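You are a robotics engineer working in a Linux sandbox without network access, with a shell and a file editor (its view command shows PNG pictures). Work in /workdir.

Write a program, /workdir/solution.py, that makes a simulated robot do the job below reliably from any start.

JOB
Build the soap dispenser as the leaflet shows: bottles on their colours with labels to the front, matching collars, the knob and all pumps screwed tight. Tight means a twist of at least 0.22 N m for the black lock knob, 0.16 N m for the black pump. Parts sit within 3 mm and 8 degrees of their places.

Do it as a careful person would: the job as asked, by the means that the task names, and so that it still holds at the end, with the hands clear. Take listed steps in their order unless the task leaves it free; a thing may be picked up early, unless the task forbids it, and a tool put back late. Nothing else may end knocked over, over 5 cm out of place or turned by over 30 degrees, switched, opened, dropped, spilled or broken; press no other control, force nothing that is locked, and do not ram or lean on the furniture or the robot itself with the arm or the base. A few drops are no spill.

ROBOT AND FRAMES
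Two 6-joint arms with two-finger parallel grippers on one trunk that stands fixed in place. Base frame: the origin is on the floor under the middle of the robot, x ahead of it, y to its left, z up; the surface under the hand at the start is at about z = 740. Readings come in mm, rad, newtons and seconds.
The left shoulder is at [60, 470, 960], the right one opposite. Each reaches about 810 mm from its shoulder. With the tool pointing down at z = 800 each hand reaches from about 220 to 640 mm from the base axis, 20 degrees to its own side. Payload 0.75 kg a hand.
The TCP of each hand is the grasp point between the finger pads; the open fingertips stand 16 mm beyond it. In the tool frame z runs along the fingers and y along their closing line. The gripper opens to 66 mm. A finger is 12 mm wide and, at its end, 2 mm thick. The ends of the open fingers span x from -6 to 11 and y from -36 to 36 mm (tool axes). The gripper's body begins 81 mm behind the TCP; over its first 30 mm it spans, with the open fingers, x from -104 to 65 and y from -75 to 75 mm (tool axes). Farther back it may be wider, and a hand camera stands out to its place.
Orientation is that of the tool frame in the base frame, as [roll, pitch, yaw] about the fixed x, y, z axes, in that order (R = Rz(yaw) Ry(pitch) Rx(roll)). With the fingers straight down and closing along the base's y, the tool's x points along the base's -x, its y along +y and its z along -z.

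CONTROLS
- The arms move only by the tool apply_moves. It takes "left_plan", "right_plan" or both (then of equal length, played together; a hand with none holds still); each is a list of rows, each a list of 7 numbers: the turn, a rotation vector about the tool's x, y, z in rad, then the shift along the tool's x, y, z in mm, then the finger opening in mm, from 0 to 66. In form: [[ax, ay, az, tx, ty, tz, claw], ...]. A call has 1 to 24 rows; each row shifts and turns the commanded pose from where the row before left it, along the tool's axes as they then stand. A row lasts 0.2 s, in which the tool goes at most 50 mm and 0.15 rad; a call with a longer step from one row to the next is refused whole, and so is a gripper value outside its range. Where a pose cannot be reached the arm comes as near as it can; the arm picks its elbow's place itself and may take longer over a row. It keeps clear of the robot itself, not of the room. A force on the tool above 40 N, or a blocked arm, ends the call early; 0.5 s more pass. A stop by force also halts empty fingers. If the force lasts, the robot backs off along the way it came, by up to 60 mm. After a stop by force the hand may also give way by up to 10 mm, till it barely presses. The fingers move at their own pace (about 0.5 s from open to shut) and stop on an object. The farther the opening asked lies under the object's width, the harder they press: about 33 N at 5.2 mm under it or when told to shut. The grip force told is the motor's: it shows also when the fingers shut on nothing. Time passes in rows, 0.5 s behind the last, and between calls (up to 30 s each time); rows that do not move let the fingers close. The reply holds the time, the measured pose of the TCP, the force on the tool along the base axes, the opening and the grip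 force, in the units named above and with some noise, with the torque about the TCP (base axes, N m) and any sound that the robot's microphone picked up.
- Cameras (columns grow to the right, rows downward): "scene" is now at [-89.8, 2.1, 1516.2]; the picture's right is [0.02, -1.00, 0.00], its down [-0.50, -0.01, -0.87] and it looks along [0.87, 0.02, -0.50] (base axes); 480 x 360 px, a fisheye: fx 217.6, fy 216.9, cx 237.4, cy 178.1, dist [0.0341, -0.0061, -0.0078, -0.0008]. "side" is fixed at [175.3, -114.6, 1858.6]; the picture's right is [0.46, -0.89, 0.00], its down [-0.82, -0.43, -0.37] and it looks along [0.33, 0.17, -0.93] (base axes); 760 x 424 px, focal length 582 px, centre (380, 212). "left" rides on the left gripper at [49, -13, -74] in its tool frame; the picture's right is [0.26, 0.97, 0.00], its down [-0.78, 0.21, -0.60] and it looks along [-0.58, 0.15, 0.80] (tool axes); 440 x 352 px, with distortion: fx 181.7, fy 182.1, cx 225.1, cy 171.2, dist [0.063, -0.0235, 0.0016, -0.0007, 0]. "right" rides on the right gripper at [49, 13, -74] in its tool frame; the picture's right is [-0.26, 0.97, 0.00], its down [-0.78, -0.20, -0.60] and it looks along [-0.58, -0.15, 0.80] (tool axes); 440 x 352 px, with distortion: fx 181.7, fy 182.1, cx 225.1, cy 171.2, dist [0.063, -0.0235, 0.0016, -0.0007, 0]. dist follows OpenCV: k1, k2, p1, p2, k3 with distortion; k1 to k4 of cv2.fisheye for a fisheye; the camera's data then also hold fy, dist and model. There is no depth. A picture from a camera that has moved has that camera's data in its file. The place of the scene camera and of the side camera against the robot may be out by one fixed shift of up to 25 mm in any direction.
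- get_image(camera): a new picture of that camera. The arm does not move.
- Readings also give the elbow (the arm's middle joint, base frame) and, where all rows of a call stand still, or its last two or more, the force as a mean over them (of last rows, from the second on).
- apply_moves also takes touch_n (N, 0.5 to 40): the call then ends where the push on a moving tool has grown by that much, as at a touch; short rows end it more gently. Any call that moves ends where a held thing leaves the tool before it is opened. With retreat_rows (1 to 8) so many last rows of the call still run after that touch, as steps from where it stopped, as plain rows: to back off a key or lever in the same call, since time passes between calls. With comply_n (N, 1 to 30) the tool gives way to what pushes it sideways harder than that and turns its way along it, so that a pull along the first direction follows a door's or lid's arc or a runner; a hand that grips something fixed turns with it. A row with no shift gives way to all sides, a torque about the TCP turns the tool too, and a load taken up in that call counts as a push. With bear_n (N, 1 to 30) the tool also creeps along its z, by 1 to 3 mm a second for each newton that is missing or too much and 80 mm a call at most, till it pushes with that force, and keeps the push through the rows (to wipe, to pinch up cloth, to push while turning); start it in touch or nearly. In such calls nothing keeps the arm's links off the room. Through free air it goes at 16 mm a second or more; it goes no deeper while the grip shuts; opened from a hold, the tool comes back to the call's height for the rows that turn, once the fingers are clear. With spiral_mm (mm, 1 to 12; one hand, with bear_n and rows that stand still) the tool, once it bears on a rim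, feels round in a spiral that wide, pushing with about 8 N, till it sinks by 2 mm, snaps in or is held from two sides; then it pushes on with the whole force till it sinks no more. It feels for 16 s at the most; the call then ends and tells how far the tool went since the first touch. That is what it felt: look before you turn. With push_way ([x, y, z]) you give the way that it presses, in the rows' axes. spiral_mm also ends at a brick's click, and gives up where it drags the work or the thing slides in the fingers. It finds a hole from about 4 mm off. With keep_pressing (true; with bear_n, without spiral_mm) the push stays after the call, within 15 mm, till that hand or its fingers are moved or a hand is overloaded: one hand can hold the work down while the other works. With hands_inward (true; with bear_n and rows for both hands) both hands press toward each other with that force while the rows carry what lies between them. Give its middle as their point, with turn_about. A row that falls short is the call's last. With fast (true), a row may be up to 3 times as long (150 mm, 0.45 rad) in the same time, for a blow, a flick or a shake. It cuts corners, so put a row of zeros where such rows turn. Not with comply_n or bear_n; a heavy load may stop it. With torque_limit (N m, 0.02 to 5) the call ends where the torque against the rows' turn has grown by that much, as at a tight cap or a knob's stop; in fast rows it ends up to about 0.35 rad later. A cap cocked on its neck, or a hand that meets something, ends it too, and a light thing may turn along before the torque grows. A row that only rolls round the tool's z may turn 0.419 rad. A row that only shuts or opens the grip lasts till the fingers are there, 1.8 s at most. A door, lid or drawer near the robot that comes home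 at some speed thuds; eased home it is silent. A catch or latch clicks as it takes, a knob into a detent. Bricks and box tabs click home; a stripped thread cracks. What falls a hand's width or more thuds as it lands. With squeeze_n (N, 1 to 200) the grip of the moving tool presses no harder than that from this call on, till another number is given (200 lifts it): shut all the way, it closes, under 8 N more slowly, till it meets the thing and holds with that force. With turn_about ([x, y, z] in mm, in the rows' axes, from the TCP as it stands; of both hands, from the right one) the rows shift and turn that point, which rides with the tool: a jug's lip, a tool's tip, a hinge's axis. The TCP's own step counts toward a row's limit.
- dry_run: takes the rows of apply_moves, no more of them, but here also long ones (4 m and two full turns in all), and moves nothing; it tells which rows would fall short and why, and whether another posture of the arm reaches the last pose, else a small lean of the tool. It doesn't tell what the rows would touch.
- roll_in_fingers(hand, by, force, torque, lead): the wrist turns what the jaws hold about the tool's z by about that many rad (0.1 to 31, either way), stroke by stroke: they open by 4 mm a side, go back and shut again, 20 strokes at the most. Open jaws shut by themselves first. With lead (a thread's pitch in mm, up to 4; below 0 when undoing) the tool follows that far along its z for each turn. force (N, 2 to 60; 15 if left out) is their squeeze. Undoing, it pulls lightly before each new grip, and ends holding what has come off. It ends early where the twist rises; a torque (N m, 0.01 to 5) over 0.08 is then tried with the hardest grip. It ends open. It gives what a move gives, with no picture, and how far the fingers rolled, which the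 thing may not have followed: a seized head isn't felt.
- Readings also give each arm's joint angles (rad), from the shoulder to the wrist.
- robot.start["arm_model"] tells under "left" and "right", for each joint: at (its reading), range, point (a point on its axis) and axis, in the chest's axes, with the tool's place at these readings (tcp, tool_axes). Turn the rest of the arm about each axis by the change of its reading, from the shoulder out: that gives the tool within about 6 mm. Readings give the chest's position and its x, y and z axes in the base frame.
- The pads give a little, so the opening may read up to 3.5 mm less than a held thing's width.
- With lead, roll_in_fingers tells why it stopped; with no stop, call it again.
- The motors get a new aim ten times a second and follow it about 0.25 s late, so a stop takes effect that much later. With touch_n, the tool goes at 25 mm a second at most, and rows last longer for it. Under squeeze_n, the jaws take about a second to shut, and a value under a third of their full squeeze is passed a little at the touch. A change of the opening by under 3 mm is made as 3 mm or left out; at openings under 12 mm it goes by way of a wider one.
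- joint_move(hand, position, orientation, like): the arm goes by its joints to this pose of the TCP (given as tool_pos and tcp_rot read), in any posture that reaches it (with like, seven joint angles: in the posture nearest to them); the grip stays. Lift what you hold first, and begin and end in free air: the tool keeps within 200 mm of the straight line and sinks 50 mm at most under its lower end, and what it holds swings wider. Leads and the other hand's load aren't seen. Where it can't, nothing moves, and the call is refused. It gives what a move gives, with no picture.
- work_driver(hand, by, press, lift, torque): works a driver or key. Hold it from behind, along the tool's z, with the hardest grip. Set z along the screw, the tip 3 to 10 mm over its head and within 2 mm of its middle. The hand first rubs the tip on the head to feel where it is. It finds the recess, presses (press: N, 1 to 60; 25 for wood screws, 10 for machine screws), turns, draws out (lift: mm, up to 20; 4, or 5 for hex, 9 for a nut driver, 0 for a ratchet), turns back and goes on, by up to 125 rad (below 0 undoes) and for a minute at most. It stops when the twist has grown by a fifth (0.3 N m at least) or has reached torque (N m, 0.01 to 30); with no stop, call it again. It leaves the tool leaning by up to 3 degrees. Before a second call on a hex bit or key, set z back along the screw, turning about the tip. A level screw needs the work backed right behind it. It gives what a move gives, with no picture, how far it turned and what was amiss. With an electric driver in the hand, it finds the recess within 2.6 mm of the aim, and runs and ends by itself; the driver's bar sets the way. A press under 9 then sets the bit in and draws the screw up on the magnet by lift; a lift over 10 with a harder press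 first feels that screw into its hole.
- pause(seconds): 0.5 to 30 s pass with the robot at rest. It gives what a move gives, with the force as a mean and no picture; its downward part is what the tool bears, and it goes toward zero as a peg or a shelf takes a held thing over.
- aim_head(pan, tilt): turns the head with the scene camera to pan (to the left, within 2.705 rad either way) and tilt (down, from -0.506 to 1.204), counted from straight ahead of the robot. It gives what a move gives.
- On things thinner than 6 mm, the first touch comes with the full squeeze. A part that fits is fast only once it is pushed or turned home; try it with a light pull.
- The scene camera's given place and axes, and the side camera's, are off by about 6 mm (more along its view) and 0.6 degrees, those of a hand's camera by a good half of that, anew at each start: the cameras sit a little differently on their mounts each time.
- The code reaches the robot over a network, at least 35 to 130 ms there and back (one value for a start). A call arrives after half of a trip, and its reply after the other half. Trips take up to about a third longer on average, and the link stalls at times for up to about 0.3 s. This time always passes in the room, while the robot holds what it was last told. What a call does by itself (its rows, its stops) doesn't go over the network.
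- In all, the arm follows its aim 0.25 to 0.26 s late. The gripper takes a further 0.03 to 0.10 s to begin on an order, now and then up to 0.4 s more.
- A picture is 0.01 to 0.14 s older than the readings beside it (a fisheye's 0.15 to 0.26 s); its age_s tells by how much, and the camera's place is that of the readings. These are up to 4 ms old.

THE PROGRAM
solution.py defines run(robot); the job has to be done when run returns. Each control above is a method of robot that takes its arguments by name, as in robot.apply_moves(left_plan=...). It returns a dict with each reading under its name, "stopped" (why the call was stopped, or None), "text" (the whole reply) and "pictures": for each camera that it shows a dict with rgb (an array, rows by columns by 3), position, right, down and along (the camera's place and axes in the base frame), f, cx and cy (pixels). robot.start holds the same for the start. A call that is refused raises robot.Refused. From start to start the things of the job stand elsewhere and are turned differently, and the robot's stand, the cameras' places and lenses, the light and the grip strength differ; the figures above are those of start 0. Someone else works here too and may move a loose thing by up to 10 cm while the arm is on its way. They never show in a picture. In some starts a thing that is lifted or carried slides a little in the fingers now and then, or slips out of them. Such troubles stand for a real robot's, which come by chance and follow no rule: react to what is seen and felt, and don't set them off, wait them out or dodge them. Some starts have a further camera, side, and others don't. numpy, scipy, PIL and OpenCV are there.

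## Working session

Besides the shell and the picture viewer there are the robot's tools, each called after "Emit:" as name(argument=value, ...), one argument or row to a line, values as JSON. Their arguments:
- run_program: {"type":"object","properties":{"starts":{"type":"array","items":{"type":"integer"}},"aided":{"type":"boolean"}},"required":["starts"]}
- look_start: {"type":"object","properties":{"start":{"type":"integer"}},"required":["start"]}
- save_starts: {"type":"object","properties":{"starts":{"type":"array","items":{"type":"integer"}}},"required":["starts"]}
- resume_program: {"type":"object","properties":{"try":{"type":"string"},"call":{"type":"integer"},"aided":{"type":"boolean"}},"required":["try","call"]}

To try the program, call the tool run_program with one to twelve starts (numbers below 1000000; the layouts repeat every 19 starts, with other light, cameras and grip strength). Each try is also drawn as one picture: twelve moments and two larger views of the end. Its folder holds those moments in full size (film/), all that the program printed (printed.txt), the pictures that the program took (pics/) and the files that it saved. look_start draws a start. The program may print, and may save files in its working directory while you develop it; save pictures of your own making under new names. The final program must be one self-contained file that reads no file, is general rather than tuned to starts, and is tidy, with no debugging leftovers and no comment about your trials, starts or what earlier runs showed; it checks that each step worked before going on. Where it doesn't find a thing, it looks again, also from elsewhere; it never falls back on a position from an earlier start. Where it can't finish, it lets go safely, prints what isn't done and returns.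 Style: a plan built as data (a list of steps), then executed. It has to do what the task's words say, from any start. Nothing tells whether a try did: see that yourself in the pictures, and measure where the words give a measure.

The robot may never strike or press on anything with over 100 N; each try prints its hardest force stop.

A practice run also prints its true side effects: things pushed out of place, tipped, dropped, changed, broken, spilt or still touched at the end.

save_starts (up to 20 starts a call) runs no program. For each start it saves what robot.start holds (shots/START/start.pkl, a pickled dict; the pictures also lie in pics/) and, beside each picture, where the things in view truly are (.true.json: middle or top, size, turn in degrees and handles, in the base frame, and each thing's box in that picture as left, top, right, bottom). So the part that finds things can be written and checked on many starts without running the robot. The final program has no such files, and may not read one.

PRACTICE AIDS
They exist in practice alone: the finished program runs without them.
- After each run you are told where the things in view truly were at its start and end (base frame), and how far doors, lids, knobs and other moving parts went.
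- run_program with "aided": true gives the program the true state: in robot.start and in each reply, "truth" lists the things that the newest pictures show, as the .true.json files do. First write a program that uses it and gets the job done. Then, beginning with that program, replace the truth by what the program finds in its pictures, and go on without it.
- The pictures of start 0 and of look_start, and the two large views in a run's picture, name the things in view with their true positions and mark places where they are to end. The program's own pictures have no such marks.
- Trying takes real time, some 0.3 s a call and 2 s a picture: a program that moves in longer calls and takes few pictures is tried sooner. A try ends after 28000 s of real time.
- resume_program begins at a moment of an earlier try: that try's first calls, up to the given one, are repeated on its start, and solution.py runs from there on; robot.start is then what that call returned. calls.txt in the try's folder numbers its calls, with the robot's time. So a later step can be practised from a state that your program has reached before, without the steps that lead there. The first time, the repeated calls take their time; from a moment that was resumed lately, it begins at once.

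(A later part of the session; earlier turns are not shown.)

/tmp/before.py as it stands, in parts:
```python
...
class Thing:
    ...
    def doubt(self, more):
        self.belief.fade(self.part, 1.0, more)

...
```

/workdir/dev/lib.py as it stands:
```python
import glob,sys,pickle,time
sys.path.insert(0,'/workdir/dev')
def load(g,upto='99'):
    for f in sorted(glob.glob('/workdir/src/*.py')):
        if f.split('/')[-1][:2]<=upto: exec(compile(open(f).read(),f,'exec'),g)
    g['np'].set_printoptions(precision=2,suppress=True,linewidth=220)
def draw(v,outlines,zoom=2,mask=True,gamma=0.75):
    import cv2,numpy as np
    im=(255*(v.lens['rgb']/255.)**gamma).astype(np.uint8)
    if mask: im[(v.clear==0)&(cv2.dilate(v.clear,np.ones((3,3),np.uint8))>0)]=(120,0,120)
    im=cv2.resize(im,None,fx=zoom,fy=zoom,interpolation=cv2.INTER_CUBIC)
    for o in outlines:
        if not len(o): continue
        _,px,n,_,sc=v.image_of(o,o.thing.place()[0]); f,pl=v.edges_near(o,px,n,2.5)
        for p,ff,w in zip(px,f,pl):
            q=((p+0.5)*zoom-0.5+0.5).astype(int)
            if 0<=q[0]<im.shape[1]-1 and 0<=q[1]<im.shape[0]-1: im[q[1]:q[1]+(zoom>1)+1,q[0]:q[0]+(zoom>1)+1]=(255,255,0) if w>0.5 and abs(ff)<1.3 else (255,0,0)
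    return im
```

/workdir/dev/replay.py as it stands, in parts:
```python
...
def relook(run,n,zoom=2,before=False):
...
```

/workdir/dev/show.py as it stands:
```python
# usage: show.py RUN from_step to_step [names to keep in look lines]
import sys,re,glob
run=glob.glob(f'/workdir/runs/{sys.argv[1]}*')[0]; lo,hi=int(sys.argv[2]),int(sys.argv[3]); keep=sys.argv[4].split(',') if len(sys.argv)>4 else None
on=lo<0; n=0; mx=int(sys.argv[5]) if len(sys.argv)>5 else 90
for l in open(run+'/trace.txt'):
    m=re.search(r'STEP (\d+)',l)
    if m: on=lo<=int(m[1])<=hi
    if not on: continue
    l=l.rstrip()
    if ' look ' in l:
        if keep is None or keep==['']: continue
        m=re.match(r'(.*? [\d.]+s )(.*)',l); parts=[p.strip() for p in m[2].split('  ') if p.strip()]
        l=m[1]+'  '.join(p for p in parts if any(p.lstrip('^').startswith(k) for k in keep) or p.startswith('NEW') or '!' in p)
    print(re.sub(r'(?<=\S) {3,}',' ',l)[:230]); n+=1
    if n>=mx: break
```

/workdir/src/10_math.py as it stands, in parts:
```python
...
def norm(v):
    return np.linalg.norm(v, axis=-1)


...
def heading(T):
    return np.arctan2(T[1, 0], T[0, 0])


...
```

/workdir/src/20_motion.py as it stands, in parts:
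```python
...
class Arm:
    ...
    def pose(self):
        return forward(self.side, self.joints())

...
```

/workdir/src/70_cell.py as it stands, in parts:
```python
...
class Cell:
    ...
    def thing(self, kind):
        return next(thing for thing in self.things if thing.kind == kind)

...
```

View /tmp/v.png

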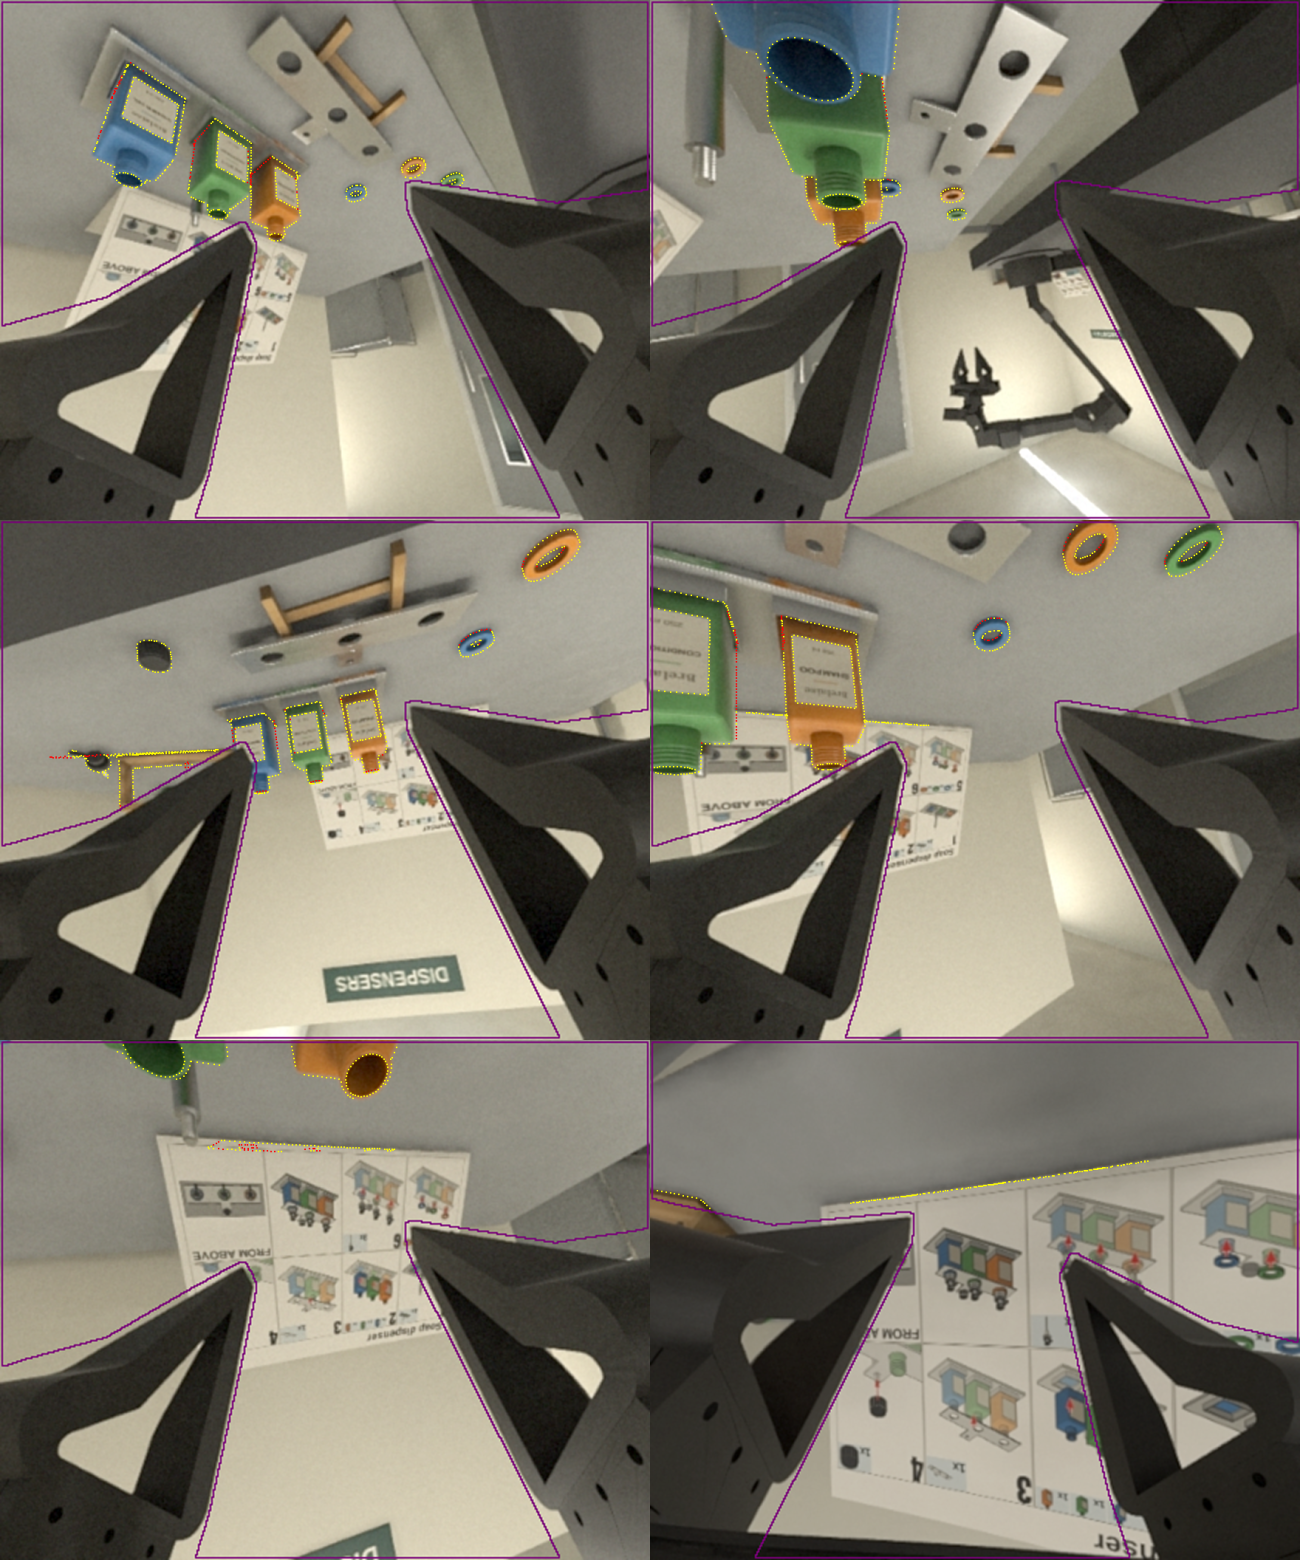

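```bash
cd /workdir; cat src/50_vision.py
```

```text
# ---------------------------------------------------------------- pictures

# Of two tints that meet at an outline, the earlier one tells what to look for.
ORDER = {tint: rank for rank, tint in enumerate(("shade", *TINTS[:-1], None))}
CONTRASTS = np.array([[1, 0, -1], [-0.8, 1.6, -0.8], [-1, 0, 1], [-0.4] * 3, [0.4] * 3, [1, 0, -1], [0.33] * 3, [-0.4] * 3])
BLEED = np.array([0.3, 0.3, 0.3, 0.22, 0.0, 0.1, 0.0, 0.3])  # pixels that a tint loses to its surroundings
TELLING = np.array([1, 1, 1, 1, 0.4, 1, 1, 1])  # white parts look grey in the shade
NEAR = 450.0  # a thing farther from the camera is not judged by its match
# A finger at y > 0 with the jaws shut: its straight outlines (ends and outward way), and its two convex parts.
FINGER_EDGES = np.array([[[8.3, 2.5, 14.63], [13.4, 12.69, -9.99], [1, 1, 0]],
                         [[5.35, 0, 16.26], [-1.77, -0.18, 15.81], [0, 0, 1]],
                         [[-4.0, 0.51, 9.69], [-16.95, 4.15, -25.93], [-1, 0, 0]]])
FINGER_PARTS = [np.array(part) + [0.5, 0, -0.8] for part in (
    [[7.5, 0, 17], [7.6, 2, 17], [-2.5, 0, 17], [-2.5, 2, 17], [19, 5, -36], [18.6, 24, -36], [-27, 7, -52], [-27, 28, -52]],
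    [[15, 4, -24], [15, 19, -24], [26, 6, -42], [26, 29, -42], [27, 7, -52], [27, 30, -52], [-27, 7, -52], [-27, 30, -52],
     [-27, 8, -80], [-27, 30, -80], [15, 8, -68], [15, 30, -68]])]


def ramp(value, low, high):
    return np.clip((value - low) / (high - low), 0, 1)


class Outline:
    """Outline samples of one thing, in its frame, each with the tint that marks it and that tint's side."""

    def __init__(self, thing, points, tangents, outward, tints, signs):
        self.thing, self.points, self.tangents, self.outward = thing, points, tangents, outward
        self.tints, self.signs = tints, signs

    def __len__(self):
        return len(self.points)

    def only(self, chosen):
        return Outline(self.thing, *(a[chosen] for a in (self.points, self.tangents, self.outward, self.tints, self.signs)))


class View:
    """A picture and the camera that took it."""

    def __init__(self, picture, camera, hand=None, opening=OPEN):
        self.lens, self.camera, self.hand, self.opening = picture, camera, hand, opening
        self.height, self.width = picture["rgb"].shape[:2]
        self.refresh()
        rgb = cv2.GaussianBlur(picture["rgb"].astype(np.float32), (0, 0), 0.6)
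        self.mask_fingers()
        rgb /= self.table_colour(rgb)
        light = rgb.mean(2)
        self.light, self.contrast = light + 0.15, np.einsum("hwc,kc->khw", rgb, CONTRASTS).astype(np.float32)
        red, green, blue = np.moveaxis(rgb, 2, 0) / (light + 0.1)
        level = np.log(light + 0.05)
        self.likeness = np.array([
            ramp(red - blue, 0.2, 0.7) * ramp(red - green, 0.15, 0.45),
            ramp(green - np.maximum(red, blue), 0.06, 0.3), ramp(blue - red, 0.12, 0.5),
            ramp(light, 0.85, 0.3) * ramp(np.ptp(rgb, axis=2), 0.25, 0.15), ramp(light, 1.0, 1.35),
            ramp(red - blue, 0.2, 0.5) * ramp(red - green, 0.5, 0.38), 4 * level, -2 * level], np.float32)

    def refresh(self):
        self.pose, self.twists = self.camera.place()
        self.eye = self.pose[:3, 3]

    def is_near(self, thing, within=NEAR):
        return norm(thing.pose()[:3, 3] - self.eye) < within

    def project(self, points):
        return self.through_lens((points - self.eye) @ self.pose[:3, :3])

    def through_lens(self, local):
        flat = local[..., :2] / np.maximum(local[..., 2:], 0.5)
        k, square = self.lens["dist"], np.sum(flat ** 2, -1, keepdims=True)
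        if self.lens["model"] == "fisheye":
            angle = np.arctan(np.sqrt(square))
            flat = flat * angle / np.sqrt(square + 1e-12) * np.polyval([*k[3::-1], 1], angle ** 2)
        else:
            skew = np.array([k[3], k[2]])
            flat = flat * (np.polyval([k[4], k[1], k[0], 1], np.minimum(square, 3)) + 2 * np.clip(flat, -2, 2) @ skew[:, None]) \
                + np.minimum(square, 3) * skew
        return flat * [self.lens["f"], self.lens["fy"]] + [self.lens["cx"], self.lens["cy"]]

    def on_level(self, pixels, z):
        """Where the rays of pixels meet a level plane."""
        matrix = np.array([[self.lens["f"], 0, self.lens["cx"]], [0, self.lens["fy"], self.lens["cy"]], [0, 0, 1]])
        undistort = cv2.fisheye.undistortPoints if self.lens["model"] == "fisheye" else cv2.undistortPoints
        flat = undistort(np.asarray(pixels, float).reshape(-1, 1, 2), matrix, np.array(self.lens["dist"], float))[:, 0]
        rays = np.c_[flat, np.ones(len(flat))] @ self.pose[:3, :3].T
        return self.eye + rays * (z - self.eye[2]) / np.minimum(rays[:, 2:], -1e-3)

    def mask_fingers(self):
        hidden = np.zeros((self.height, self.width), np.uint8)
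        for side in (-1, 1) if self.hand else ():
            for part in FINGER_PARTS:
                corners = (part + [0, self.opening / 2, 0]) * [1, side, 1]
                starts, ends = corners[:, None, None], corners[None, :, None]
                lines = starts + (ends - starts) * np.linspace(0, 0.5, 5)[:, None]
                pixels = self.project(apply(self.hand.place()[0], lines.reshape(-1, 3)))
                cv2.fillConvexPoly(hidden, cv2.convexHull(np.clip(pixels, -2000, 2000).astype(np.int32)), 1)
        self.clear = 1 - cv2.dilate(hidden, np.ones((5, 5), np.uint8))
        self.clear[[0, 1, -2, -1], :] = self.clear[:, [0, 1, -2, -1]] = 0

    def table_colour(self, rgb):
        """The camera's colour of the bare table, from its pictures so far."""
        spots = np.mgrid[220:700:12, -550:550:12, TABLE:TABLE + 1].reshape(3, -1).T
        pixels = self.project(spots)
        seen = self.pick(rgb, pixels[self.pick(self.clear, pixels) > 0])
        if len(seen) > 300 and self.eye[2] > TABLE + 270:
            self.camera.greys.append(np.median(seen, 0))
        return np.median(self.camera.greys or [np.median(rgb, (0, 1))], 0).astype(np.float32)

    def pick(self, image, pixels, layers=None):
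        u = np.clip(pixels[..., 0] + 0.5, 0, self.width - 1).astype(int)
        v = np.clip(pixels[..., 1] + 0.5, 0, self.height - 1).astype(int)
        return image[v, u] if layers is None else image[layers, v, u]

    def blend(self, images, layers, pixels):
        corner = np.floor(pixels)
        u, v = np.moveaxis(pixels - corner, -1, 0)
        return sum(weight * self.pick(images, corner + step, layers) for step, weight in
                   (((0, 0), (1 - u) * (1 - v)), ((1, 0), u * (1 - v)), ((0, 1), (1 - u) * v), ((1, 1), u * v)))

    def image_of(self, outline, pose):
        """The samples' places in the room and the picture, their normals, lengths and the pixels in a mm."""
        points = apply(pose, outline.points)
        pixels = self.project(points)
        along = self.project(apply(pose, outline.points + 0.1 * outline.tangents)) - pixels
        across = self.project(apply(pose, outline.points + 0.1 * outline.outward)) - pixels
        normals = unit(along[:, ::-1] * [1, -1])
        scale = 10 * np.sum(normals * across, 1)
        return points, pixels, normals * np.sign(scale)[:, None], 10 * norm(along), np.abs(scale) + 1e-6

    def bare_outline(self, thing, pose, spacing):
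        """A thing's outline, spacing pixels apart, as if nothing hid it; and the solid of each sample."""
        points, tangents, outward, owner = thing.shape.outline(apply(inverse(pose), self.eye))
        outline = Outline(thing, points, tangents, outward, thing.shape.tints[owner], np.ones(len(points)))
        chosen = np.diff(np.cumsum(self.image_of(outline, pose)[3]) // spacing, prepend=-1) > 0
        return outline.only(chosen), owner[chosen]

    def trace(self, thing, scenery):
        """The part of a thing's outline that this picture should show."""
        pose = thing.pose()
        outline, owner = self.bare_outline(thing, pose, 2.0)
        points, pixels, normals, _, scale = self.image_of(outline, pose)
        shown = np.all([self.pick(self.clear, pixels + k * normals) > 0 for k in (-1.5, 1.5)], 0)
        shown &= (points - self.eye) @ self.pose[:3, 2] > 25
        outline, owner, points, step = outline.only(shown), owner[shown], points[shown], np.maximum(1.2, 1.5 / scale[shown])
        outward = outline.outward @ pose[:3, :3].T
        depth = np.minimum(step, np.array([solid.half.min() for solid in thing.shape.solids])[owner])
        beside = np.r_[points - depth[:, None] * outward, points + step[:, None] * outward]
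        inside, outside = scenery.first_hits(self.eye, beside)[0].reshape(2, -1)
        ranks, tints = np.array([ORDER[solid.tint] for solid in scenery.solids] + [ORDER[None]]), scenery.tints
        own = ranks[inside] < ranks[outside]
        outline.tints, outline.signs = np.where(own, tints[inside], tints[outside]), np.where(own, 1, -1)
        return outline.only((inside == scenery.first[thing] + owner) & (ranks[inside] != ranks[outside]))

    def finger_outline(self):
        rows = [[*(a + (b - a) * share + [0, self.opening / 2, 0]) * [1, side, 1], *(b - a) * [1, side, 1] / 10,
                 *out * [1, side, 1]]
                for side in (-1, 1) for a, b, out in FINGER_EDGES for share in np.linspace(0, 1, 14)]
        points, tangents, outward = np.hsplit(np.array(rows), 3)
        return Outline(self.hand, points, tangents, unit(outward), np.full(len(rows), BLACK), np.ones(len(rows)))

    def agreement(self, tints, signs, pixels, across):
        """From -1 to 1: how well the tints on both sides of pixels match an outline there."""
        step = self.pick(self.likeness, pixels - across, tints) - self.pick(self.likeness, pixels + across, tints)
        step = np.clip(np.where(tints == METAL, np.abs(step), signs * step), -1, 1)
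        return np.where(self.pick(self.clear, pixels) > 0, step, 0.2)

    def edges_near(self, outline, pixels, normals, reach):
        """How far along its normal each sample's edge lies, and how plain that edge is."""
        offsets = np.arange(-reach - 1.5, reach + 1.6, 0.5)
        probes = pixels[:, None] + normals[:, None] * offsets[:, None]
        profile = self.blend(self.contrast, outline.tints[:, None], probes)
        step = (profile[:, :-4] - profile[:, 4:]) / self.pick(self.light, pixels)[:, None]
        step = np.where(outline.tints[:, None] == METAL, np.abs(step), outline.signs[:, None] * step)
        left, middle, right = step[:, :-2], step[:, 1:-1], step[:, 2:]
        peaks = middle * ((middle >= left) & (middle > right))
        best = np.argmax(peaks * np.exp(-0.5 * (offsets[3:-3] / (reach + 0.5)) ** 2), 1)[:, None]
        left, middle, right, peak = (np.take_along_axis(a, best, 1)[:, 0] for a in (left, middle, right, peaks))
        found = offsets[3:-3][best[:, 0]] + 0.25 * np.clip((right - left) / np.maximum(2 * middle - left - right, 1e-6), -1, 1)
        return found + outline.signs * BLEED[outline.tints], ramp(peak, 0.04, 0.16)

    def slopes(self, outline):
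        """The samples in the picture, and how their pixels move with each correction."""
        pose, twists = outline.thing.place()
        points, pixels, normals, _, scale = self.image_of(outline, pose)
        gradient = np.stack([self.project(points + 0.1 * axis) - pixels for axis in np.eye(3)], -1) * 10
        by_twist = np.concatenate([np.cross(points[:, None], gradient), gradient], -1)
        return pixels, normals, scale, by_twist @ (twists - self.twists)

    def align(self, outlines, belief):
        """Tries shifts along the most doubtful ways and moves the belief to the one that matches best."""
        pixels, normals, _, slopes = (np.concatenate(a) for a in zip(*map(self.slopes, outlines)))
        some = slice(None, None, len(pixels) // 250 + 1)
        tints, signs = (np.concatenate([getattr(o, name) for o in outlines])[some] for name in ("tints", "signs"))
        pixels, normals, slopes = pixels[some], normals[some], slopes[some]
        flat = slopes.reshape(-1, slopes.shape[-1])
        variances, ways = np.linalg.eigh(flat @ belief.spread @ flat.T)
        sizes = np.sqrt(np.maximum(variances[-3:], 1e-9) / len(pixels))
        if sizes[-1] < 1.0:
            return
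        modes = belief.spread @ flat.T @ ways[:, -3:] / np.sqrt(np.maximum(variances[-3:], 1e-9))
        gap = max(2.0, sizes.prod() ** (1 / 3) / 3.5)
        trials = np.stack(np.meshgrid(*[np.arange(-(3.5 * s // gap), 3.5 * s // gap + 1) * gap / s
                                        for s in sizes]), -1).reshape(-1, 3)
        moved = pixels + np.einsum("nik,tk->tni", slopes @ modes, trials)
        scores = self.agreement(tints, signs, moved, gap * normals).mean(1) - 0.006 * np.sum(trials ** 2, 1)
        belief.state += modes @ trials[np.argmax(scores)]
        self.refresh()

    def refine(self, outlines, belief, prior, reaches):
        """Draws the outlines onto the edges; gives the new covariance."""
        for reach in reaches:
            information, pull = 0, 0
            for outline in outlines:
                pixels, normals, scale, slopes = self.slopes(outline)
                found, plain = self.edges_near(outline, pixels, normals, reach)
                noise = np.hypot(0.35, 0.25 * scale) * np.where(outline.tints == METAL, 2, 1)
                weights = plain / (1 + (found / (0.3 * reach + 0.5 * noise)) ** 2)
                weights /= noise ** 2 * max(1, plain.sum() / 12)
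                slopes = np.einsum("ni,nik->nk", normals, slopes)
                information = information + slopes.T @ (weights[:, None] * slopes)
                pull = pull + slopes.T @ (weights * (found + slopes @ (belief.state - prior)))
            spread = np.linalg.solve(np.eye(len(prior)) + belief.spread @ information, belief.spread)
            belief.state = prior + spread @ pull
            self.refresh()
        return (spread + spread.T) / 2

    def match(self, outline):
        """The share of an outline that lies on edges of the right tint."""
        _, pixels, normals, _, scale = self.image_of(outline, outline.thing.place()[0])
        found, plain = self.edges_near(outline, pixels, normals, 2.5)
        tinted = ramp(self.agreement(outline.tints, outline.signs, pixels,
                                     np.maximum(1.5, 1.5 * scale)[:, None] * normals), 0.02, 0.2)
        return np.average(plain * tinted * (np.abs(found) < 1.2 + 0.5 * scale), weights=TELLING[outline.tints])


def fit(view, sought, things, belief, least=0.45):
    """Fits things to a picture. Gives the match and the outline's size of each that the picture should show."""
    def outlines():
        scenery = Scenery(things)
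        return [outline for outline in (view.trace(thing, scenery) for thing in sought) if len(outline) >= 8]

    view.refresh()
    prior, shown = belief.state.copy(), outlines()
    if shown:
        view.align(shown, belief)
        view.refine(outlines() or shown, belief, prior, (6, 4, 3))
        shown = outlines()
    good = [outline for outline in shown if view.match(outline) > least]
    if good:
        belief.spread = view.refine(good, belief, prior, (3, 2, 2))
    else:
        belief.state = prior
        view.refresh()
    return {outline.thing: (view.match(outline), len(outline)) for outline in shown}


def quality(seen):
    return sum(match * size ** 0.5 for match, size in seen.values()) / (sum(size ** 0.5 for _, size in seen.values()) + 2)


def extent(seen):
    return sum(size for _, size in seen.values())


def among(seen, things):
    return {thing: seen[thing] for thing in things if thing in seen}


def refit(view, seen, sought, things, belief, start, doubts, gain, least=0):
    """Fits again from start with more doubt, and keeps that only where it matches clearly better."""
    kept = belief.saved()
    belief.restore(start)
    for part, doubt in doubts:
        belief.fade(part, 1.0, doubt)
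    again, before = fit(view, sought, things, belief), among(seen, sought)
    if extent(again) > max(least, 0.5 * extent(before)) and quality(again) > max(0.55, quality(before) + gain):
        return {**{thing: seen[thing] for thing in seen if thing not in sought}, **again}
    belief.restore(kept)
    view.refresh()
    return seen


def observe(view, things, belief):
    """Fits the known things to a picture, allowing for a camera or single things that are farther off than believed."""
    sought = [thing for thing in things if thing.known and len(thing.shape.edges) and not (view.hand and thing.kind == "leaflet")]
    start = belief.saved()
    seen = fit(view, sought, things, belief)
    families = {thing: [other for other in sought if thing in (other, other.carrier)] for thing in sought}
    standing = [among(seen, family) for thing, family in families.items() if not thing.carrier]
    if view.hand and quality(seen) < 0.65 and sum(extent(shown) > 20 and quality(shown) < 0.6 for shown in standing) > 1:
        doubts = [(view.hand.lasting, 0.4 * JOINT_DOUBT)] + [(thing.part, 0.3 * thing.slack) for thing in seen]
        seen = refit(view, seen, sought, things, belief, start, doubts, 0.1)
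    for thing, family in families.items():
        for scale, least in ((1, 20), (3.5, 100 if thing.fixed else 40)):
            shown = among(seen, family)
            if view.is_near(thing) and not (thing.fixed and thing.carrier) and extent(shown) > 20 and quality(shown) < 0.5:
                doubts = [(thing.part, scale * thing.slack * [1, 1, 1, 1, 1, 1 / scale])]
                seen = refit(view, seen, family, things, belief, belief.saved(), doubts, 0.2, least)
    return seen


def fit_mount(view, belief):
    """Finds where the hand's camera sits from the open fingers in its picture."""
    prior, fingers = belief.state.copy(), view.finger_outline()
    view.clear[:] = 1
    for _ in range(3):
        view.align([fingers], belief)
        spread = view.refine([fingers], belief, prior, (8, 6, 4, 3, 2))
        found = view.match(fingers) > 0.85
        if found:
            break
    belief.state, belief.spread = (belief.state, spread) if found else (prior, belief.spread)
    view.refresh()
    view.mask_fingers()
    return found
```

```bash
cd /workdir/dev; cat > /tmp/dbg_plate.py <<'EOF'
import sys; sys.path.insert(0,'/workdir/dev')
from replay import *
import replay as R
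g=R.__dict__
TG=g['try_guess']
def tg(view,probe,things,belief,fewest,pose,doubt,carrier):
    m,f=TG(view,probe,things,belief,fewest,pose,doubt,carrier)
    if probe.kind=='plate': print('   guess',np.round(pose[:3,3]),round(np.degrees(heading(pose))),'->',round(m,2),np.round(f[:3,3]),round(np.degrees(heading(f))),'tilt',np.round(f[:3,2],2), carrier and carrier.kind, doubt[0])
    return m,f
g['try_guess']=tg
SC=g['search_cells']
def sc(view,lookout,scenery,near):
    c=SC(view,lookout,scenery,near); print('  cells',len(c),[tuple(int(v) for v in x[:2]) for x in c if norm(x[:2]-[340,58])<70]); return c
g['search_cells']=sc
for a in sys.argv[1:]:
    run,n=a.split(':'); cell,k=relook(run,int(n))
    print('rest',np.round(cell.thing('rest').pose()[:3,3]),round(np.degrees(heading(cell.thing('rest').pose()))))
EOF
python3 /tmp/dbg_plate.py 037_start316:137 037_start316:139 037_start316:142 037_start316:146
```

```text
  cells 60 [(350, 0), (350, 50), (300, 50), (350, 100), (300, 100), (400, 50)]
  cells 60 [(350, 50), (350, 0), (300, 50), (350, 100), (400, 50), (300, 100)]
   guess [344.  53. 747.] -90 -> 0.41 [338.  53. 748.] -90 tilt [-0.01  0.1   0.99] None 0.15
   guess [556.  -3. 754.] -90 -> 0.1 [550.   8. 754.] -94 tilt [ 0. -0.  1.] None 0.001
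   guess [562. -16. 747.] -90 -> 0.09 [563. -12. 756.] -83 tilt [ 0.04 -0.01  1.  ] None 0.15
   guess [578.  -3. 747.] -98 -> 0.11 [579.  -6. 746.] -94 tilt [-0.12  0.15  0.98] None 0.15
   guess [470. -36. 858.] -92 -> 0.15 [470. -38. 859.] -89 tilt [-0.31 -0.05  0.95] stand 0.06
   guess [347.  47. 754.] -98 -> 0.43 [344.  51. 754.] -95 tilt [ 0. -0.  1.] None 0.001
   guess [646.  57. 754.] 165 -> 0.25 [645.  64. 754.] 170 tilt [0. 0. 1.] None 0.001
   guess [474. -34. 874.] -92 -> 0.39 [475. -36. 873.] -97 tilt [ 0.43 -0.01  0.9 ] stand 0.06
   guess [482. -30. 850.] -92 -> 0.22 [483. -28. 849.] -98 tilt [-0.35  0.11  0.93] stand 0.06
   guess [552. -42. 754.] -158 -> 0.18 [544. -37. 754.] -162 tilt [-0.  0.  1.] None 0.001
037_start316 137 8.0s orbo 0.90/88  grbo 0.79/118  blbo 0.94/158  stan 0.70/88  orco 0.86/36  grco 1.00/19  blco 0.92/29
rest [307.  48. 740.] -89
  cells 60 [(350, 0), (350, 50), (400, 50), (350, 100), (300, 50), (300, 100)]
  cells 60 [(350, 0), (350, 50), (400, 50), (350, 100), (300, 50), (300, 100)]
   guess [442. 144. 754.] -120 -> 0.25 [438. 138. 754.] -120 tilt [-0. -0.  1.] None 0.001
   guess [436.  20. 754.] -142 -> 0.22 [434.  21. 754.] -142 tilt [-0.  0.  1.] None 0.001
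   guess [438.  30. 754.] -128 -> 0.14 [437.  30. 754.] -129 tilt [-0.  0.  1.] None 0.001
   guess [340.  41. 747.] -98 -> 0.39 [346.  29. 757.] -93 tilt [0.11 0.04 0.99] None 0.15
   guess [353.  53. 747.] -98 -> 0.38 [350.  54. 749.] -98 tilt [ 0.01 -0.05  1.  ] None 0.15
   guess [430. 195. 747.] -142 -> 0.24 [433. 193. 746.] -139 tilt [-0.    0.11  0.99] None 0.15
   guess [474. 134. 747.] -105 -> 0.17 [471. 136. 738.] -104 tilt [-0.15  0.13  0.98] None 0.15
   guess [190. 334. 754.] -98 -> 0.51 [193. 336. 754.] -94 tilt [-0.  0.  1.] None 0.001
   guess [434. 191. 747.] -135 -> 0.2 [437. 190. 748.] -137 tilt [-0.1   0.11  0.99] None 0.15
   guess [178. 341. 747.] -98 -> 0.48 [182. 344. 747.] -94 tilt [-0.01 -0.01  1.  ] None 0.15
037_start316 139 8.1s orbo 0.97/64  grbo 0.94/118  blbo 0.97/72  orco 0.91/21  grco 0.99/17  blco 0.82/19
rest [307.  48. 740.] -89
  cells 60 [(300, 100), (350, 100), (300, 50), (350, 0), (350, 50), (400, 50)]
  cells 60 [(300, 50), (350, 100), (350, 50), (300, 100), (350, 0), (400, 50)]
   guess [325.  60. 754.] -90 -> 0.34 [325.  60. 754.] -92 tilt [0. 0. 1.] None 0.001
   guess [275.  -3. 747.] -90 -> 0.36 [280.  -2. 746.] -90 tilt [ 0.08 -0.01  1.  ] None 0.15
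   guess [345.  14. 754.] 128 -> 0.24 [347.  13. 754.] 127 tilt [-0.  0.  1.] None 0.001
   guess [402.   8. 754.] -158 -> 0.37 [406.   7. 754.] -161 tilt [-0. -0.  1.] None 0.001
   guess [353.  53. 747.] -98 -> 0.63 [348.  56. 750.] -94 tilt [0.15 0.01 0.99] None 0.15
   guess [ 507. -339.  754.] -128 -> 0.37 [ 495. -333.  754.] -116 tilt [0. 0. 1.] None 0.001
   guess [ 526. -351.  747.] -128 -> 0.84 [ 525. -353.  748.] -128 tilt [ 0.22 -0.13  0.97] None 0.15
   guess [ 533. -348.  754.] -112 -> 0.49 [ 537. -346.  754.] -116 tilt [ 0. -0.  1.] None 0.001
   guess [428. -22. 754.] -98 -> 0.43 [439. -29. 754.] -97 tilt [0. 0. 1.] None 0.001
   guess [ 536. -350.  754.] -120 -> 0.46 [ 535. -351.  754.] -118 tilt [0. 0. 1.] None 0.001
037_start316 142 8.1s rack 0.98/83  orbo 0.93/114  grbo 0.88/113  blbo 0.68/79  stan 0.89/59  orco 0.88/67  blco 0.80/42  pump 0.99/39  knob 1.00/33  plat 0.80/116
rest [307.  48. 740.] -89
  cells 60 [(350, 0), (350, 50), (300, 50), (350, 100), (400, 50), (300, 100)]
  cells 60 [(350, 50), (350, 0), (300, 50), (350, 100), (400, 50), (300, 100)]
   guess [575.  -3. 754.] -90 -> 0.09 [583.   6. 754.] -88 tilt [-0.  0.  1.] None 0.001
   guess [562.  -3. 747.] -90 -> 0.05 [558.  -7. 741.] -84 tilt [0.01 0.16 0.99] None 0.15
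   guess [344.  53. 747.] -90 -> 0.43 [338.  54. 748.] -89 tilt [-0.02  0.07  1.  ] None 0.15
   guess [512. -67. 754.] 53 -> 0.07 [511. -64. 754.] 54 tilt [ 0. -0.  1.] None 0.001
   guess [566.  53. 747.] -8 -> 0.08 [564.  51. 743.] -7 tilt [0.1  0.32 0.94] None 0.15
   guess [347.  47. 754.] -98 -> 0.43 [343.  51. 754.] -96 tilt [-0. -0.  1.] None 0.001
   guess [564. -60. 754.] -158 -> 0.16 [552. -62. 754.] -157 tilt [0. 0. 1.] None 0.001
   guess [474. -35. 874.] -92 -> 0.37 [474. -36. 873.] -97 tilt [ 0.43 -0.    0.9 ] stand 0.06
   guess [472. -33. 858.] -92 -> 0.16 [471. -29. 858.] -95 tilt [-0.27  0.05  0.96] stand 0.06
   guess [347.  59. 747.] -98 -> 0.45 [343.  57. 749.] -97 tilt [0.07 0.   1.  ] None 0.15
037_start316 146 7.5s orbo 0.87/85  grbo 0.75/118  blbo 0.95/159  stan 0.74/85  orco 0.95/31  grco 0.89/14  blco 0.93/29
rest [307.  48. 740.] -89
```

```bash
cd /workdir; ls dev; cat dev/mk.sh; cat dev/snap.py; cat dev/harness.py 2>/dev/null | head -220
```

```text
allfake.sh
ba.py
c1.py
c2.py
c3.py
calls.py
cam.py
col.py
e1.py
e2.py
e3.py
e4.py
e5.py
ed.py
exp_knob.py
explib.py
fake.py
fing.py
fitkin.py
geo.py
geo4.py
harness.py
joints.py
kin.py
layouts.py
leads.py
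lib.py
m1.py
m2.py
m3.py
m4.py
m5.py
m6.py
m7.py
m8.py
m9.py
mech.py
mk.sh
moved.py
replay.py
show.py
snap.py
stat.py
t1.py
t10.py
t11.py
t12.py
t13.py
t14.py
t15.py
t16.py
t17.py
t18.py
t19.py
t2.py
t20.py
t20b.py
t21.py
t22.py
t23.py
t24.py
t25.py
t26.py
t27.py
t28.py
t29.py
t3.py
t4.py
t5.py
t6.py
t7.py
t8.py
t9.py
tr.py
view.py
w2.py
worlds.pkl
worlds.py
worlds_old.pkl
worlds_raw.pkl
# usage: mk.sh [stop_at] [resume snapshot]
cd /workdir; { cat src/*.py dev/snap.py; echo "STOP_AT=${1:-99}; RESUME='${2:-}'; ONLY=[${3:-}]"; cat dev/harness.py; } > solution.py; python3 -c "exec(open('solution.py').read())" && echo built


# ---- development harness
import pickle as _pk, io as _io, time as _tm, traceback as _tb, os as _os
_G=globals()
_NAMES={'dispenser stand':'stand','orange shampoo bottle':'orange bottle','green conditioner bottle':'green bottle','blue shower gel bottle':'blue bottle','lock plate':'plate','black lock knob':'knob','black pump':'pump','oak plate rest':'rest','oak pump rack':'rack'}
def _table():
    t={k:v for k,v in _G.items() if isinstance(v,type) and not k.startswith('_') and k not in('Rotation',)}
    t.update({'S'+k:v for k,v in SHAPES.items()}); t.update({'L'+k:v for k,v in LABELLED.items()}); return t
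View.__getstate__=lambda s:{k:v for k,v in s.__dict__.items() if k not in('light','contrast','likeness','lens')}|{'lens':{k:v for k,v in s.lens.items() if k!='rgb'}}
Link.__getstate__=lambda s:{'readings':{k:v for k,v in s.readings.items() if k not in('pictures','truth')}}
def dump_state(obj,path):
    ids={id(v):k for k,v in _table().items()}
    class P(_pk.Pickler):
        def persistent_id(s,o): return ids.get(id(o))
    with open(path,'wb') as f: P(f).dump(obj)
def load_state(path):
    t=_table()
    class U(_pk.Unpickler):
        def persistent_load(s,k): return t[k]
    return U(open(path,'rb')).load()
def short(k): return k[:2]+k.split()[-1][:2] if ' ' in k else k[:4]
def centre_of(t):
    off={'plate':[0,21.5,2],'pump':[0,-9,-25],'stand':[0,0,64],'rack':[0,0,54],'leaflet':[0,0,132],'knob':[0,0,9],'rest':[0,0,7]}.get(t.kind,[0,0,63.5 if 'bottle' in t.kind else 4.5])
    return apply(t.pose(),off)
def error_of(t,truth):
    c=centre_of(t); ts=[x for x in truth if _NAMES.get(x['name'],x['name'])==t.kind]
    if not ts: return None
    x=min(ts,key=lambda x:norm(x['centre']-c)); per={'rack':180,'knob':1e-9}.get(t.kind,1e-9 if 'collar' in t.kind else 90 if 'bottle' in t.kind and len(t.shape.solids)==3 else 360)
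    return c-x['centre'],((np.degrees(heading(t.pose()))-x['yaw']+per/2)%per-per/2)*(x['tilt']<20),x
def tell(cell,seen,truth):
    out=[]
    for t,(m,n) in seen.items():
        e=error_of(t,truth) if truth else None; tilt=np.degrees(np.arccos(min(1,t.pose()[2,2])))
        s=f"{'^' if isinstance(t.carrier,Calibration) else ''}{short(t.kind)}{'!' if t.astray else ''} {m:.2f}/{n}"
        if e: s+=f" ({e[0][0]:.0f},{e[0][1]:.0f},{e[0][2]:.0f}|{e[1]:.0f}"+(f" t{tilt:.0f}:{e[2]['tilt']}" if max(tilt,e[2]['tilt'])>1.5 else '')+')'
        out.append(s)
    return '  '.join(out)
class _D: n=0; log=[]; truth=None; seen={}; pic=None; out=None; t=0
def _say(*a): print(f"#{_D.n} t{_D.t:.0f}",*a,file=_D.out,flush=True)
def _where(): return '>'.join(f.name for f in _tb.extract_stack() if f.name in('survey','take','put','aim','lower','tighten','recover','seek','seek_label','let_go','settle','travel','park','wring','on','grip','finish','dip','confirm','inspect','lift','set_aside','look_from_behind'))
_call=Link.call
def _logged(s,c,**a):
    r=_call(s,c,**a); _D.n+=1; _D.t=r.get('t',_D.t)
    _D.log.append((_D.n,c,_where(),a,{k:v for k,v in r.items() if k not in('pictures','arm_model')}))
    if c=='get_image':
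        _D.truth=r.get('truth'); _D.pic=r['pictures'][a['camera']]
        dump_state((_D.cell,a['camera'],_D.pic,_D.truth,[_D.cell.things.index(t) for t in getattr(_D,'seeking',())]),f'snaps/look{_D.n}.pk')
    if r.get('stopped') or 'out of reach' in r['text'] or 'heard' in r['text'] or 'sound' in r['text']:
        _say('   >>',_where(),' | '.join(l for l in r['text'].split('\n') if not l.startswith(('left_','right_','t:','chest','head','left joints','right joints','taken')))[:330])
    return r
Link.call=_logged
_observe,_fit0=observe,fit
def observe(view,things,belief):
    _D.seen=_observe(view,things,belief); return _D.seen
_look=Cell.look
def _looked(s,arm,seeking=()):
    _D.seeking=seeking; known=[t for t in s.things if t.known and not t.astray]; t0=_tm.process_time(); r=_look(s,arm,seeking)
    new=[short(t.kind) for t in s.things if t.known and not t.astray and t not in known]
    _say('  look',arm.side[0],_where(),f'{_tm.process_time()-t0:.1f}s',('NEW '+' '.join(new)) if new else '',tell(s,_D.seen,_D.truth)); return r
Cell.look=_looked
_plan_move=plan_move
def plan_move(cell,thing,seats,*a):
    m=_plan_move(cell,thing,seats,*a)
    if m.cost==np.inf: _say(" plan",thing.kind,"NONE"); return m
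    _say(f" plan {thing.kind} {m.arm.side} h{CARRYING[thing.kind].index(m.handling)} cost {m.cost:.1f} lean {np.arccos(min(1,-m.grasp[2,2]))*np.sign(-m.grasp[2,0]):.2f}",'' if m.seats is seats else f'via {m.seat[:2,3].round()}'); return m
_plan_strokes=plan_strokes
def plan_strokes(*a):
    o=_plan_strokes(*a); _say(f" strokes {o[0].side} lean {norm(o[1]):.2f} span {o[3]-o[2]:.1f}"); return o
def _wrap(owner,name,text):
    f=owner[name] if isinstance(owner,dict) else getattr(owner,name)
    def g(*a,**k):
        n=_D.n; r=f(*a,**k); _say('   ',name,f'[{_D.n-n}]',text(r,*a,**k)); return r
    if isinstance(owner,dict): owner[name]=g
    else: setattr(owner,name,g)
_f=lambda v,d=1:'('+','.join(f'{x:.{d}f}' for x in v)+')'
_wrap(Arm,'settle',lambda r,s,goal,point,*a,**k:f"{r} off {s.miss(goal,point)[0]:.1f} {1e3*s.miss(goal,point)[1]:.0f}mrad z {s.level(point)-apply(goal,point)[2]:.1f} q3 {s.read_joints()[2]:.2f}")
_wrap(Arm,'grip',lambda r,s,o:f"{o} -> {r} F{_f(s.reading('wrist_force'),0)} grip {s.reading('finger_force')}")
_lower=lower
def lower(arm,point,rim,*a): _D.before=apply(forward(arm.side,arm.dipped(arm.joints(),point,rim)),point); return _lower(arm,point,rim,*a)
_dip=Arm.dip
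def _dipped(s,point,level,free=False,first=()):
    r=_dip(s,point,level,free,first)
    if 'lower' in _where(): _say('      dip',free,_f(apply(s.pose(),point)-_D.before),f'asked {level-_D.before[2]:.1f}','Fz',s.reading('wrist_force')[2])
    return r
Arm.dip=_dipped
_wrap(_G,'lower',lambda r,arm,point,rim,*a:f"{r} {_f(apply(arm.pose(),point)-_D.before)} F{_f(arm.reading('wrist_force'),0)} w {arm.width()}")
def _placed(r,cell,thing,move):
    e=inverse((move.seats.carrier.pose() if move.seats.carrier else np.eye(4))@move.seat)@thing.pose()
    return f"off {_f(e[:3,3])} turn {_f(np.degrees(turn_of(e[:3,:3])))}"
_wrap(_G,'put',_placed)
_spout=note_spout
def note_spout(view,pump,sc):
    a=pump.pose(); _spout(view,pump,sc)
    if apart(a,pump.pose())[1]>0.01: _say(' SPOUT turned',np.degrees(apart(a,pump.pose())[1]).round())
_wrap(Stroke,'on',lambda r,s,angle,*a,**k:f"{r} {angle:.2f} made {s.made():.2f} twist {s.twist():.2f} lead {1e3*s.arm.lead()[5]:.0f} w {s.arm.width()} slant {s.arm.pose()[2,1]:.2f} F{_f(s.arm.reading('wrist_force'),0)} M{_f(s.arm.reading('moment'),2)}")
_recover=recover
def recover(cell):
    import sys; _say(' TROUBLE',sys.exc_info()[1]); _recover(cell)
_perform,_survey,_build,_Cell,_run=perform,survey,build_plan,Cell,run
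class _Stop(BaseException): pass
def perform(cell,step):
    if step.action is _survey: return None if RESUME else _perform(cell,step)
    k=_D.words.index(step.words)-1
    if k<0: _say('STEP -1'); return _perform(cell,step)
    if ONLY and k not in ONLY: return
    if ONLY and step.kind=='pump' and step.action is fit_part:
        for t in cell.things:
            if t.kind=='pump' and t.carrier is cell.thing('rack'): t.fixed=True
        if all(t.fixed for t in cell.things if t.kind=='pump'): raise _Stop
    dump_state((cell,_D.n,k),f'snaps/step{k}.pk'); _say(f'STEP {k}',step.words)
    if k>=STOP_AT:
        if STOP_AT==0:
            for t in cell.things:
                if t.kind=='pump' and t.carrier is None:
                    for yaw in (0.0,1.0,-1.0): cell.look_at(apply(t.pose(),t.shape.skin[::7]),['right'],yaw=yaw,distances=(130,170))
            dump_state((cell,_D.n,k),'snaps/world.pk')
        raise _Stop
    _perform(cell,step)
    if step.action is tighten: _say(' turned',[round(t.turned,2) for t in cell.things if t.turned])
def build_plan(stand):
    plan=_build(stand); _D.words=[s.words for s in plan]; return plan[_D.first+1 if RESUME else 0:]
def run(robot):
    _os.makedirs('snaps',exist_ok=True); _D.out=open('trace.txt','w'); _D.first=0
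    if RESUME:
        _D.cell,_D.n,_D.first=load_state(RESUME); _D.cell.link.robot=robot; _D.cell.link.readings=robot.start
    else: _D.cell=_Cell(robot)
    keep=_D.cell; _G['Cell']=type('Cell',(),{'__new__':lambda c,r:(_G.__setitem__('Cell',_Cell),keep)[1]})
    try: _run(robot)
    except _Stop: pass
    finally: _say('END'); _pk.dump(_D.log,open('calls.pk','wb'))
```

```bash
cd /workdir; python3 dev/show.py 037_start304 9 10 pump,stan 150 | cut -c1-190 | grep -v " dip " | head -110
```

```text
#462 t681 STEP 9 set a pump into the blue bottle
#462 t681  plan pump right h1 cost 6.7 lean -1.15
#465 t693 look r take 0.2s pump 0.79/32  pump 0.83/91
#467 t696 look r take 0.2s pump 0.37/24  pump 0.91/79
#471 t699 settle [4] True off 1.1 11mrad z -2.4 q3 2.07
#472 t700 grip [1] 0 -> 32.1 F(-0,-1,1) grip 21.9
#474 t703 look r take 0.2s pump 0.77/86  ^pump 0.77/70
#474 t703  plan pump right h1 cost 6.7 lean -1.14
#476 t708 look r put 0.2s stan 0.72/20  ^pump 0.91/71
#477 t710 settle [1] True off 2.1 6mrad z 6.0 q3 0.42
#478 t710 look r put>aim 0.2s stan 0.69/19  ^pump 0.90/69
#479 t711 settle [1] True off 0.9 12mrad z 7.0 q3 0.42
#485 t718 lower [6] True (1.4,-5.6,-19.6) F(2,5,-4) w 32.1
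#489 t722 settle [4] True off 0.5 2mrad z 1.9 q3 0.61
#490 t722 look r put>aim 0.2s stan 0.42/25  ^pump 0.80/52
#491 t724 settle [1] True off 0.6 5mrad z 3.7 q3 0.61
#508 t748 lower [17] True (4.3,2.3,-9.0) F(2,5,0) w 32.1
#511 t751 settle [3] True off 0.9 3mrad z 5.0 q3 0.61
#512 t751 look r put>aim 0.2s stan 0.41/25  ^pump 0.84/51
#513 t752 settle [1] True off 0.4 4mrad z 5.6 q3 0.60
#516 t755 lower [3] True (0.3,0.2,-3.4) F(1,2,1) w 31.9
#518 t756 look r put 0.2s stan 0.45/25  ^pump 0.87/54
#520 t759 grip [1] 48 -> 47.9 F(1,4,-0) grip 0.0
#522 t761 look r put>confirm 0.2s stan 0.16/43  pump 0.80/77
#522 t761 put [48] off (0.1,0.3,-0.4) turn (-0.0,0.1,-0.0)
#522 t761 STEP 10 screw the pump of the blue bottle tight
#522 t761  strokes left lean 0.14 span 5.6
#526 t774 look l tighten 0.2s pump 1.00/61
#528 t776 settle [2] True off 0.5 3mrad z -2.2 q3 0.62
#529 t778 grip [1] 0 -> 22.3 F(-2,2,0) grip 21.9
#531 t782 on [1] True 4.75 made 4.74 twist 0.00 lead -16 w 22.0 slant 0.04 F(6,-5,5) M(0.00,0.25,-0.01)
#533 t784 grip [1] 66.0 -> 65.7 F(4,-3,-0) grip 0.0
#535 t789 on [1] True -5.59 made -5.58 twist 0.03 lead 7 w 65.7 slant -0.07 F(2,-1,0) M(0.05,-0.04,0.03)
#536 t789 look l tighten 0.3s pump 0.94/59
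#540 t794 settle [4] True off 0.6 2mrad z 0.2 q3 0.62
#541 t795 grip [1] 0 -> 21.8 F(14,-11,1) grip 22.1
#543 t799 on [1] True 5.60 made 5.59 twist 0.03 lead -12 w 21.8 slant 0.04 F(12,-9,4) M(-0.04,0.22,0.02)
#545 t801 grip [1] 66.0 -> 65.5 F(10,-8,2) grip 0.0
#547 t805 on [1] True -3.81 made -3.81 twist -0.00 lead 2 w 65.5 slant -0.13 F(-2,1,-1) M(-0.03,-0.03,0.00)
#548 t805 look l tighten 0.2s stan 0.72/30  pump 0.99/71
#550 t808 settle [2] True off 0.2 7mrad z -1.9 q3 0.64
#551 t809 grip [1] 0 -> 22.0 F(8,-4,1) grip 22.0
#552 t812 on [1] True 1.66 made 1.64 twist 0.06 lead -16 w 22.0 slant 0.10 F(4,-3,0) M(-0.14,0.21,0.05)
#553 t814 on [1] True 0.50 made 2.15 twist -0.01 lead -11 w 22.3 slant 0.14 F(-13,9,-6) M(-0.25,-0.12,0.02)
#554 t816 >> tighten>on stopped in row 8 (left hand): the torque grew by the amount asked; the commanded pose is now the measured one
#554 t816 on [1] False 0.50 made 2.54 twist -0.10 lead 0 w 22.3 slant 0.14 F(-12,8,0) M(-0.14,-0.23,-0.07)
#555 t817 on [1] True 0.03 made 2.54 twist 0.13 lead -32 w 22.3 slant 0.14 F(-15,10,-10) M(-0.25,0.00,0.17)
#556 t818 on [1] True 0.03 made 2.56 twist 0.25 lead -43 w 22.3 slant 0.14 F(2,-2,1) M(0.06,0.07,0.24)
#557 t819 on [1] True 0.03 made 2.58 twist 0.28 lead -51 w 22.3 slant 0.14 F(-8,4,-6) M(-0.19,-0.01,0.30)
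#558 t819 on [1] True 0.03 made 2.62 twist 0.25 lead -40 w 22.3 slant 0.14 F(-16,12,-9) M(-0.04,0.14,0.30)
#560 t822 grip [1] 66.0 -> 65.8 F(2,-2,-3) grip 0.1
#562 t823 look l tighten 0.3s pump 0.79/22  pump 0.96/68
#562 t823  turned [np.float64(12.96), np.float64(37.53)]
```

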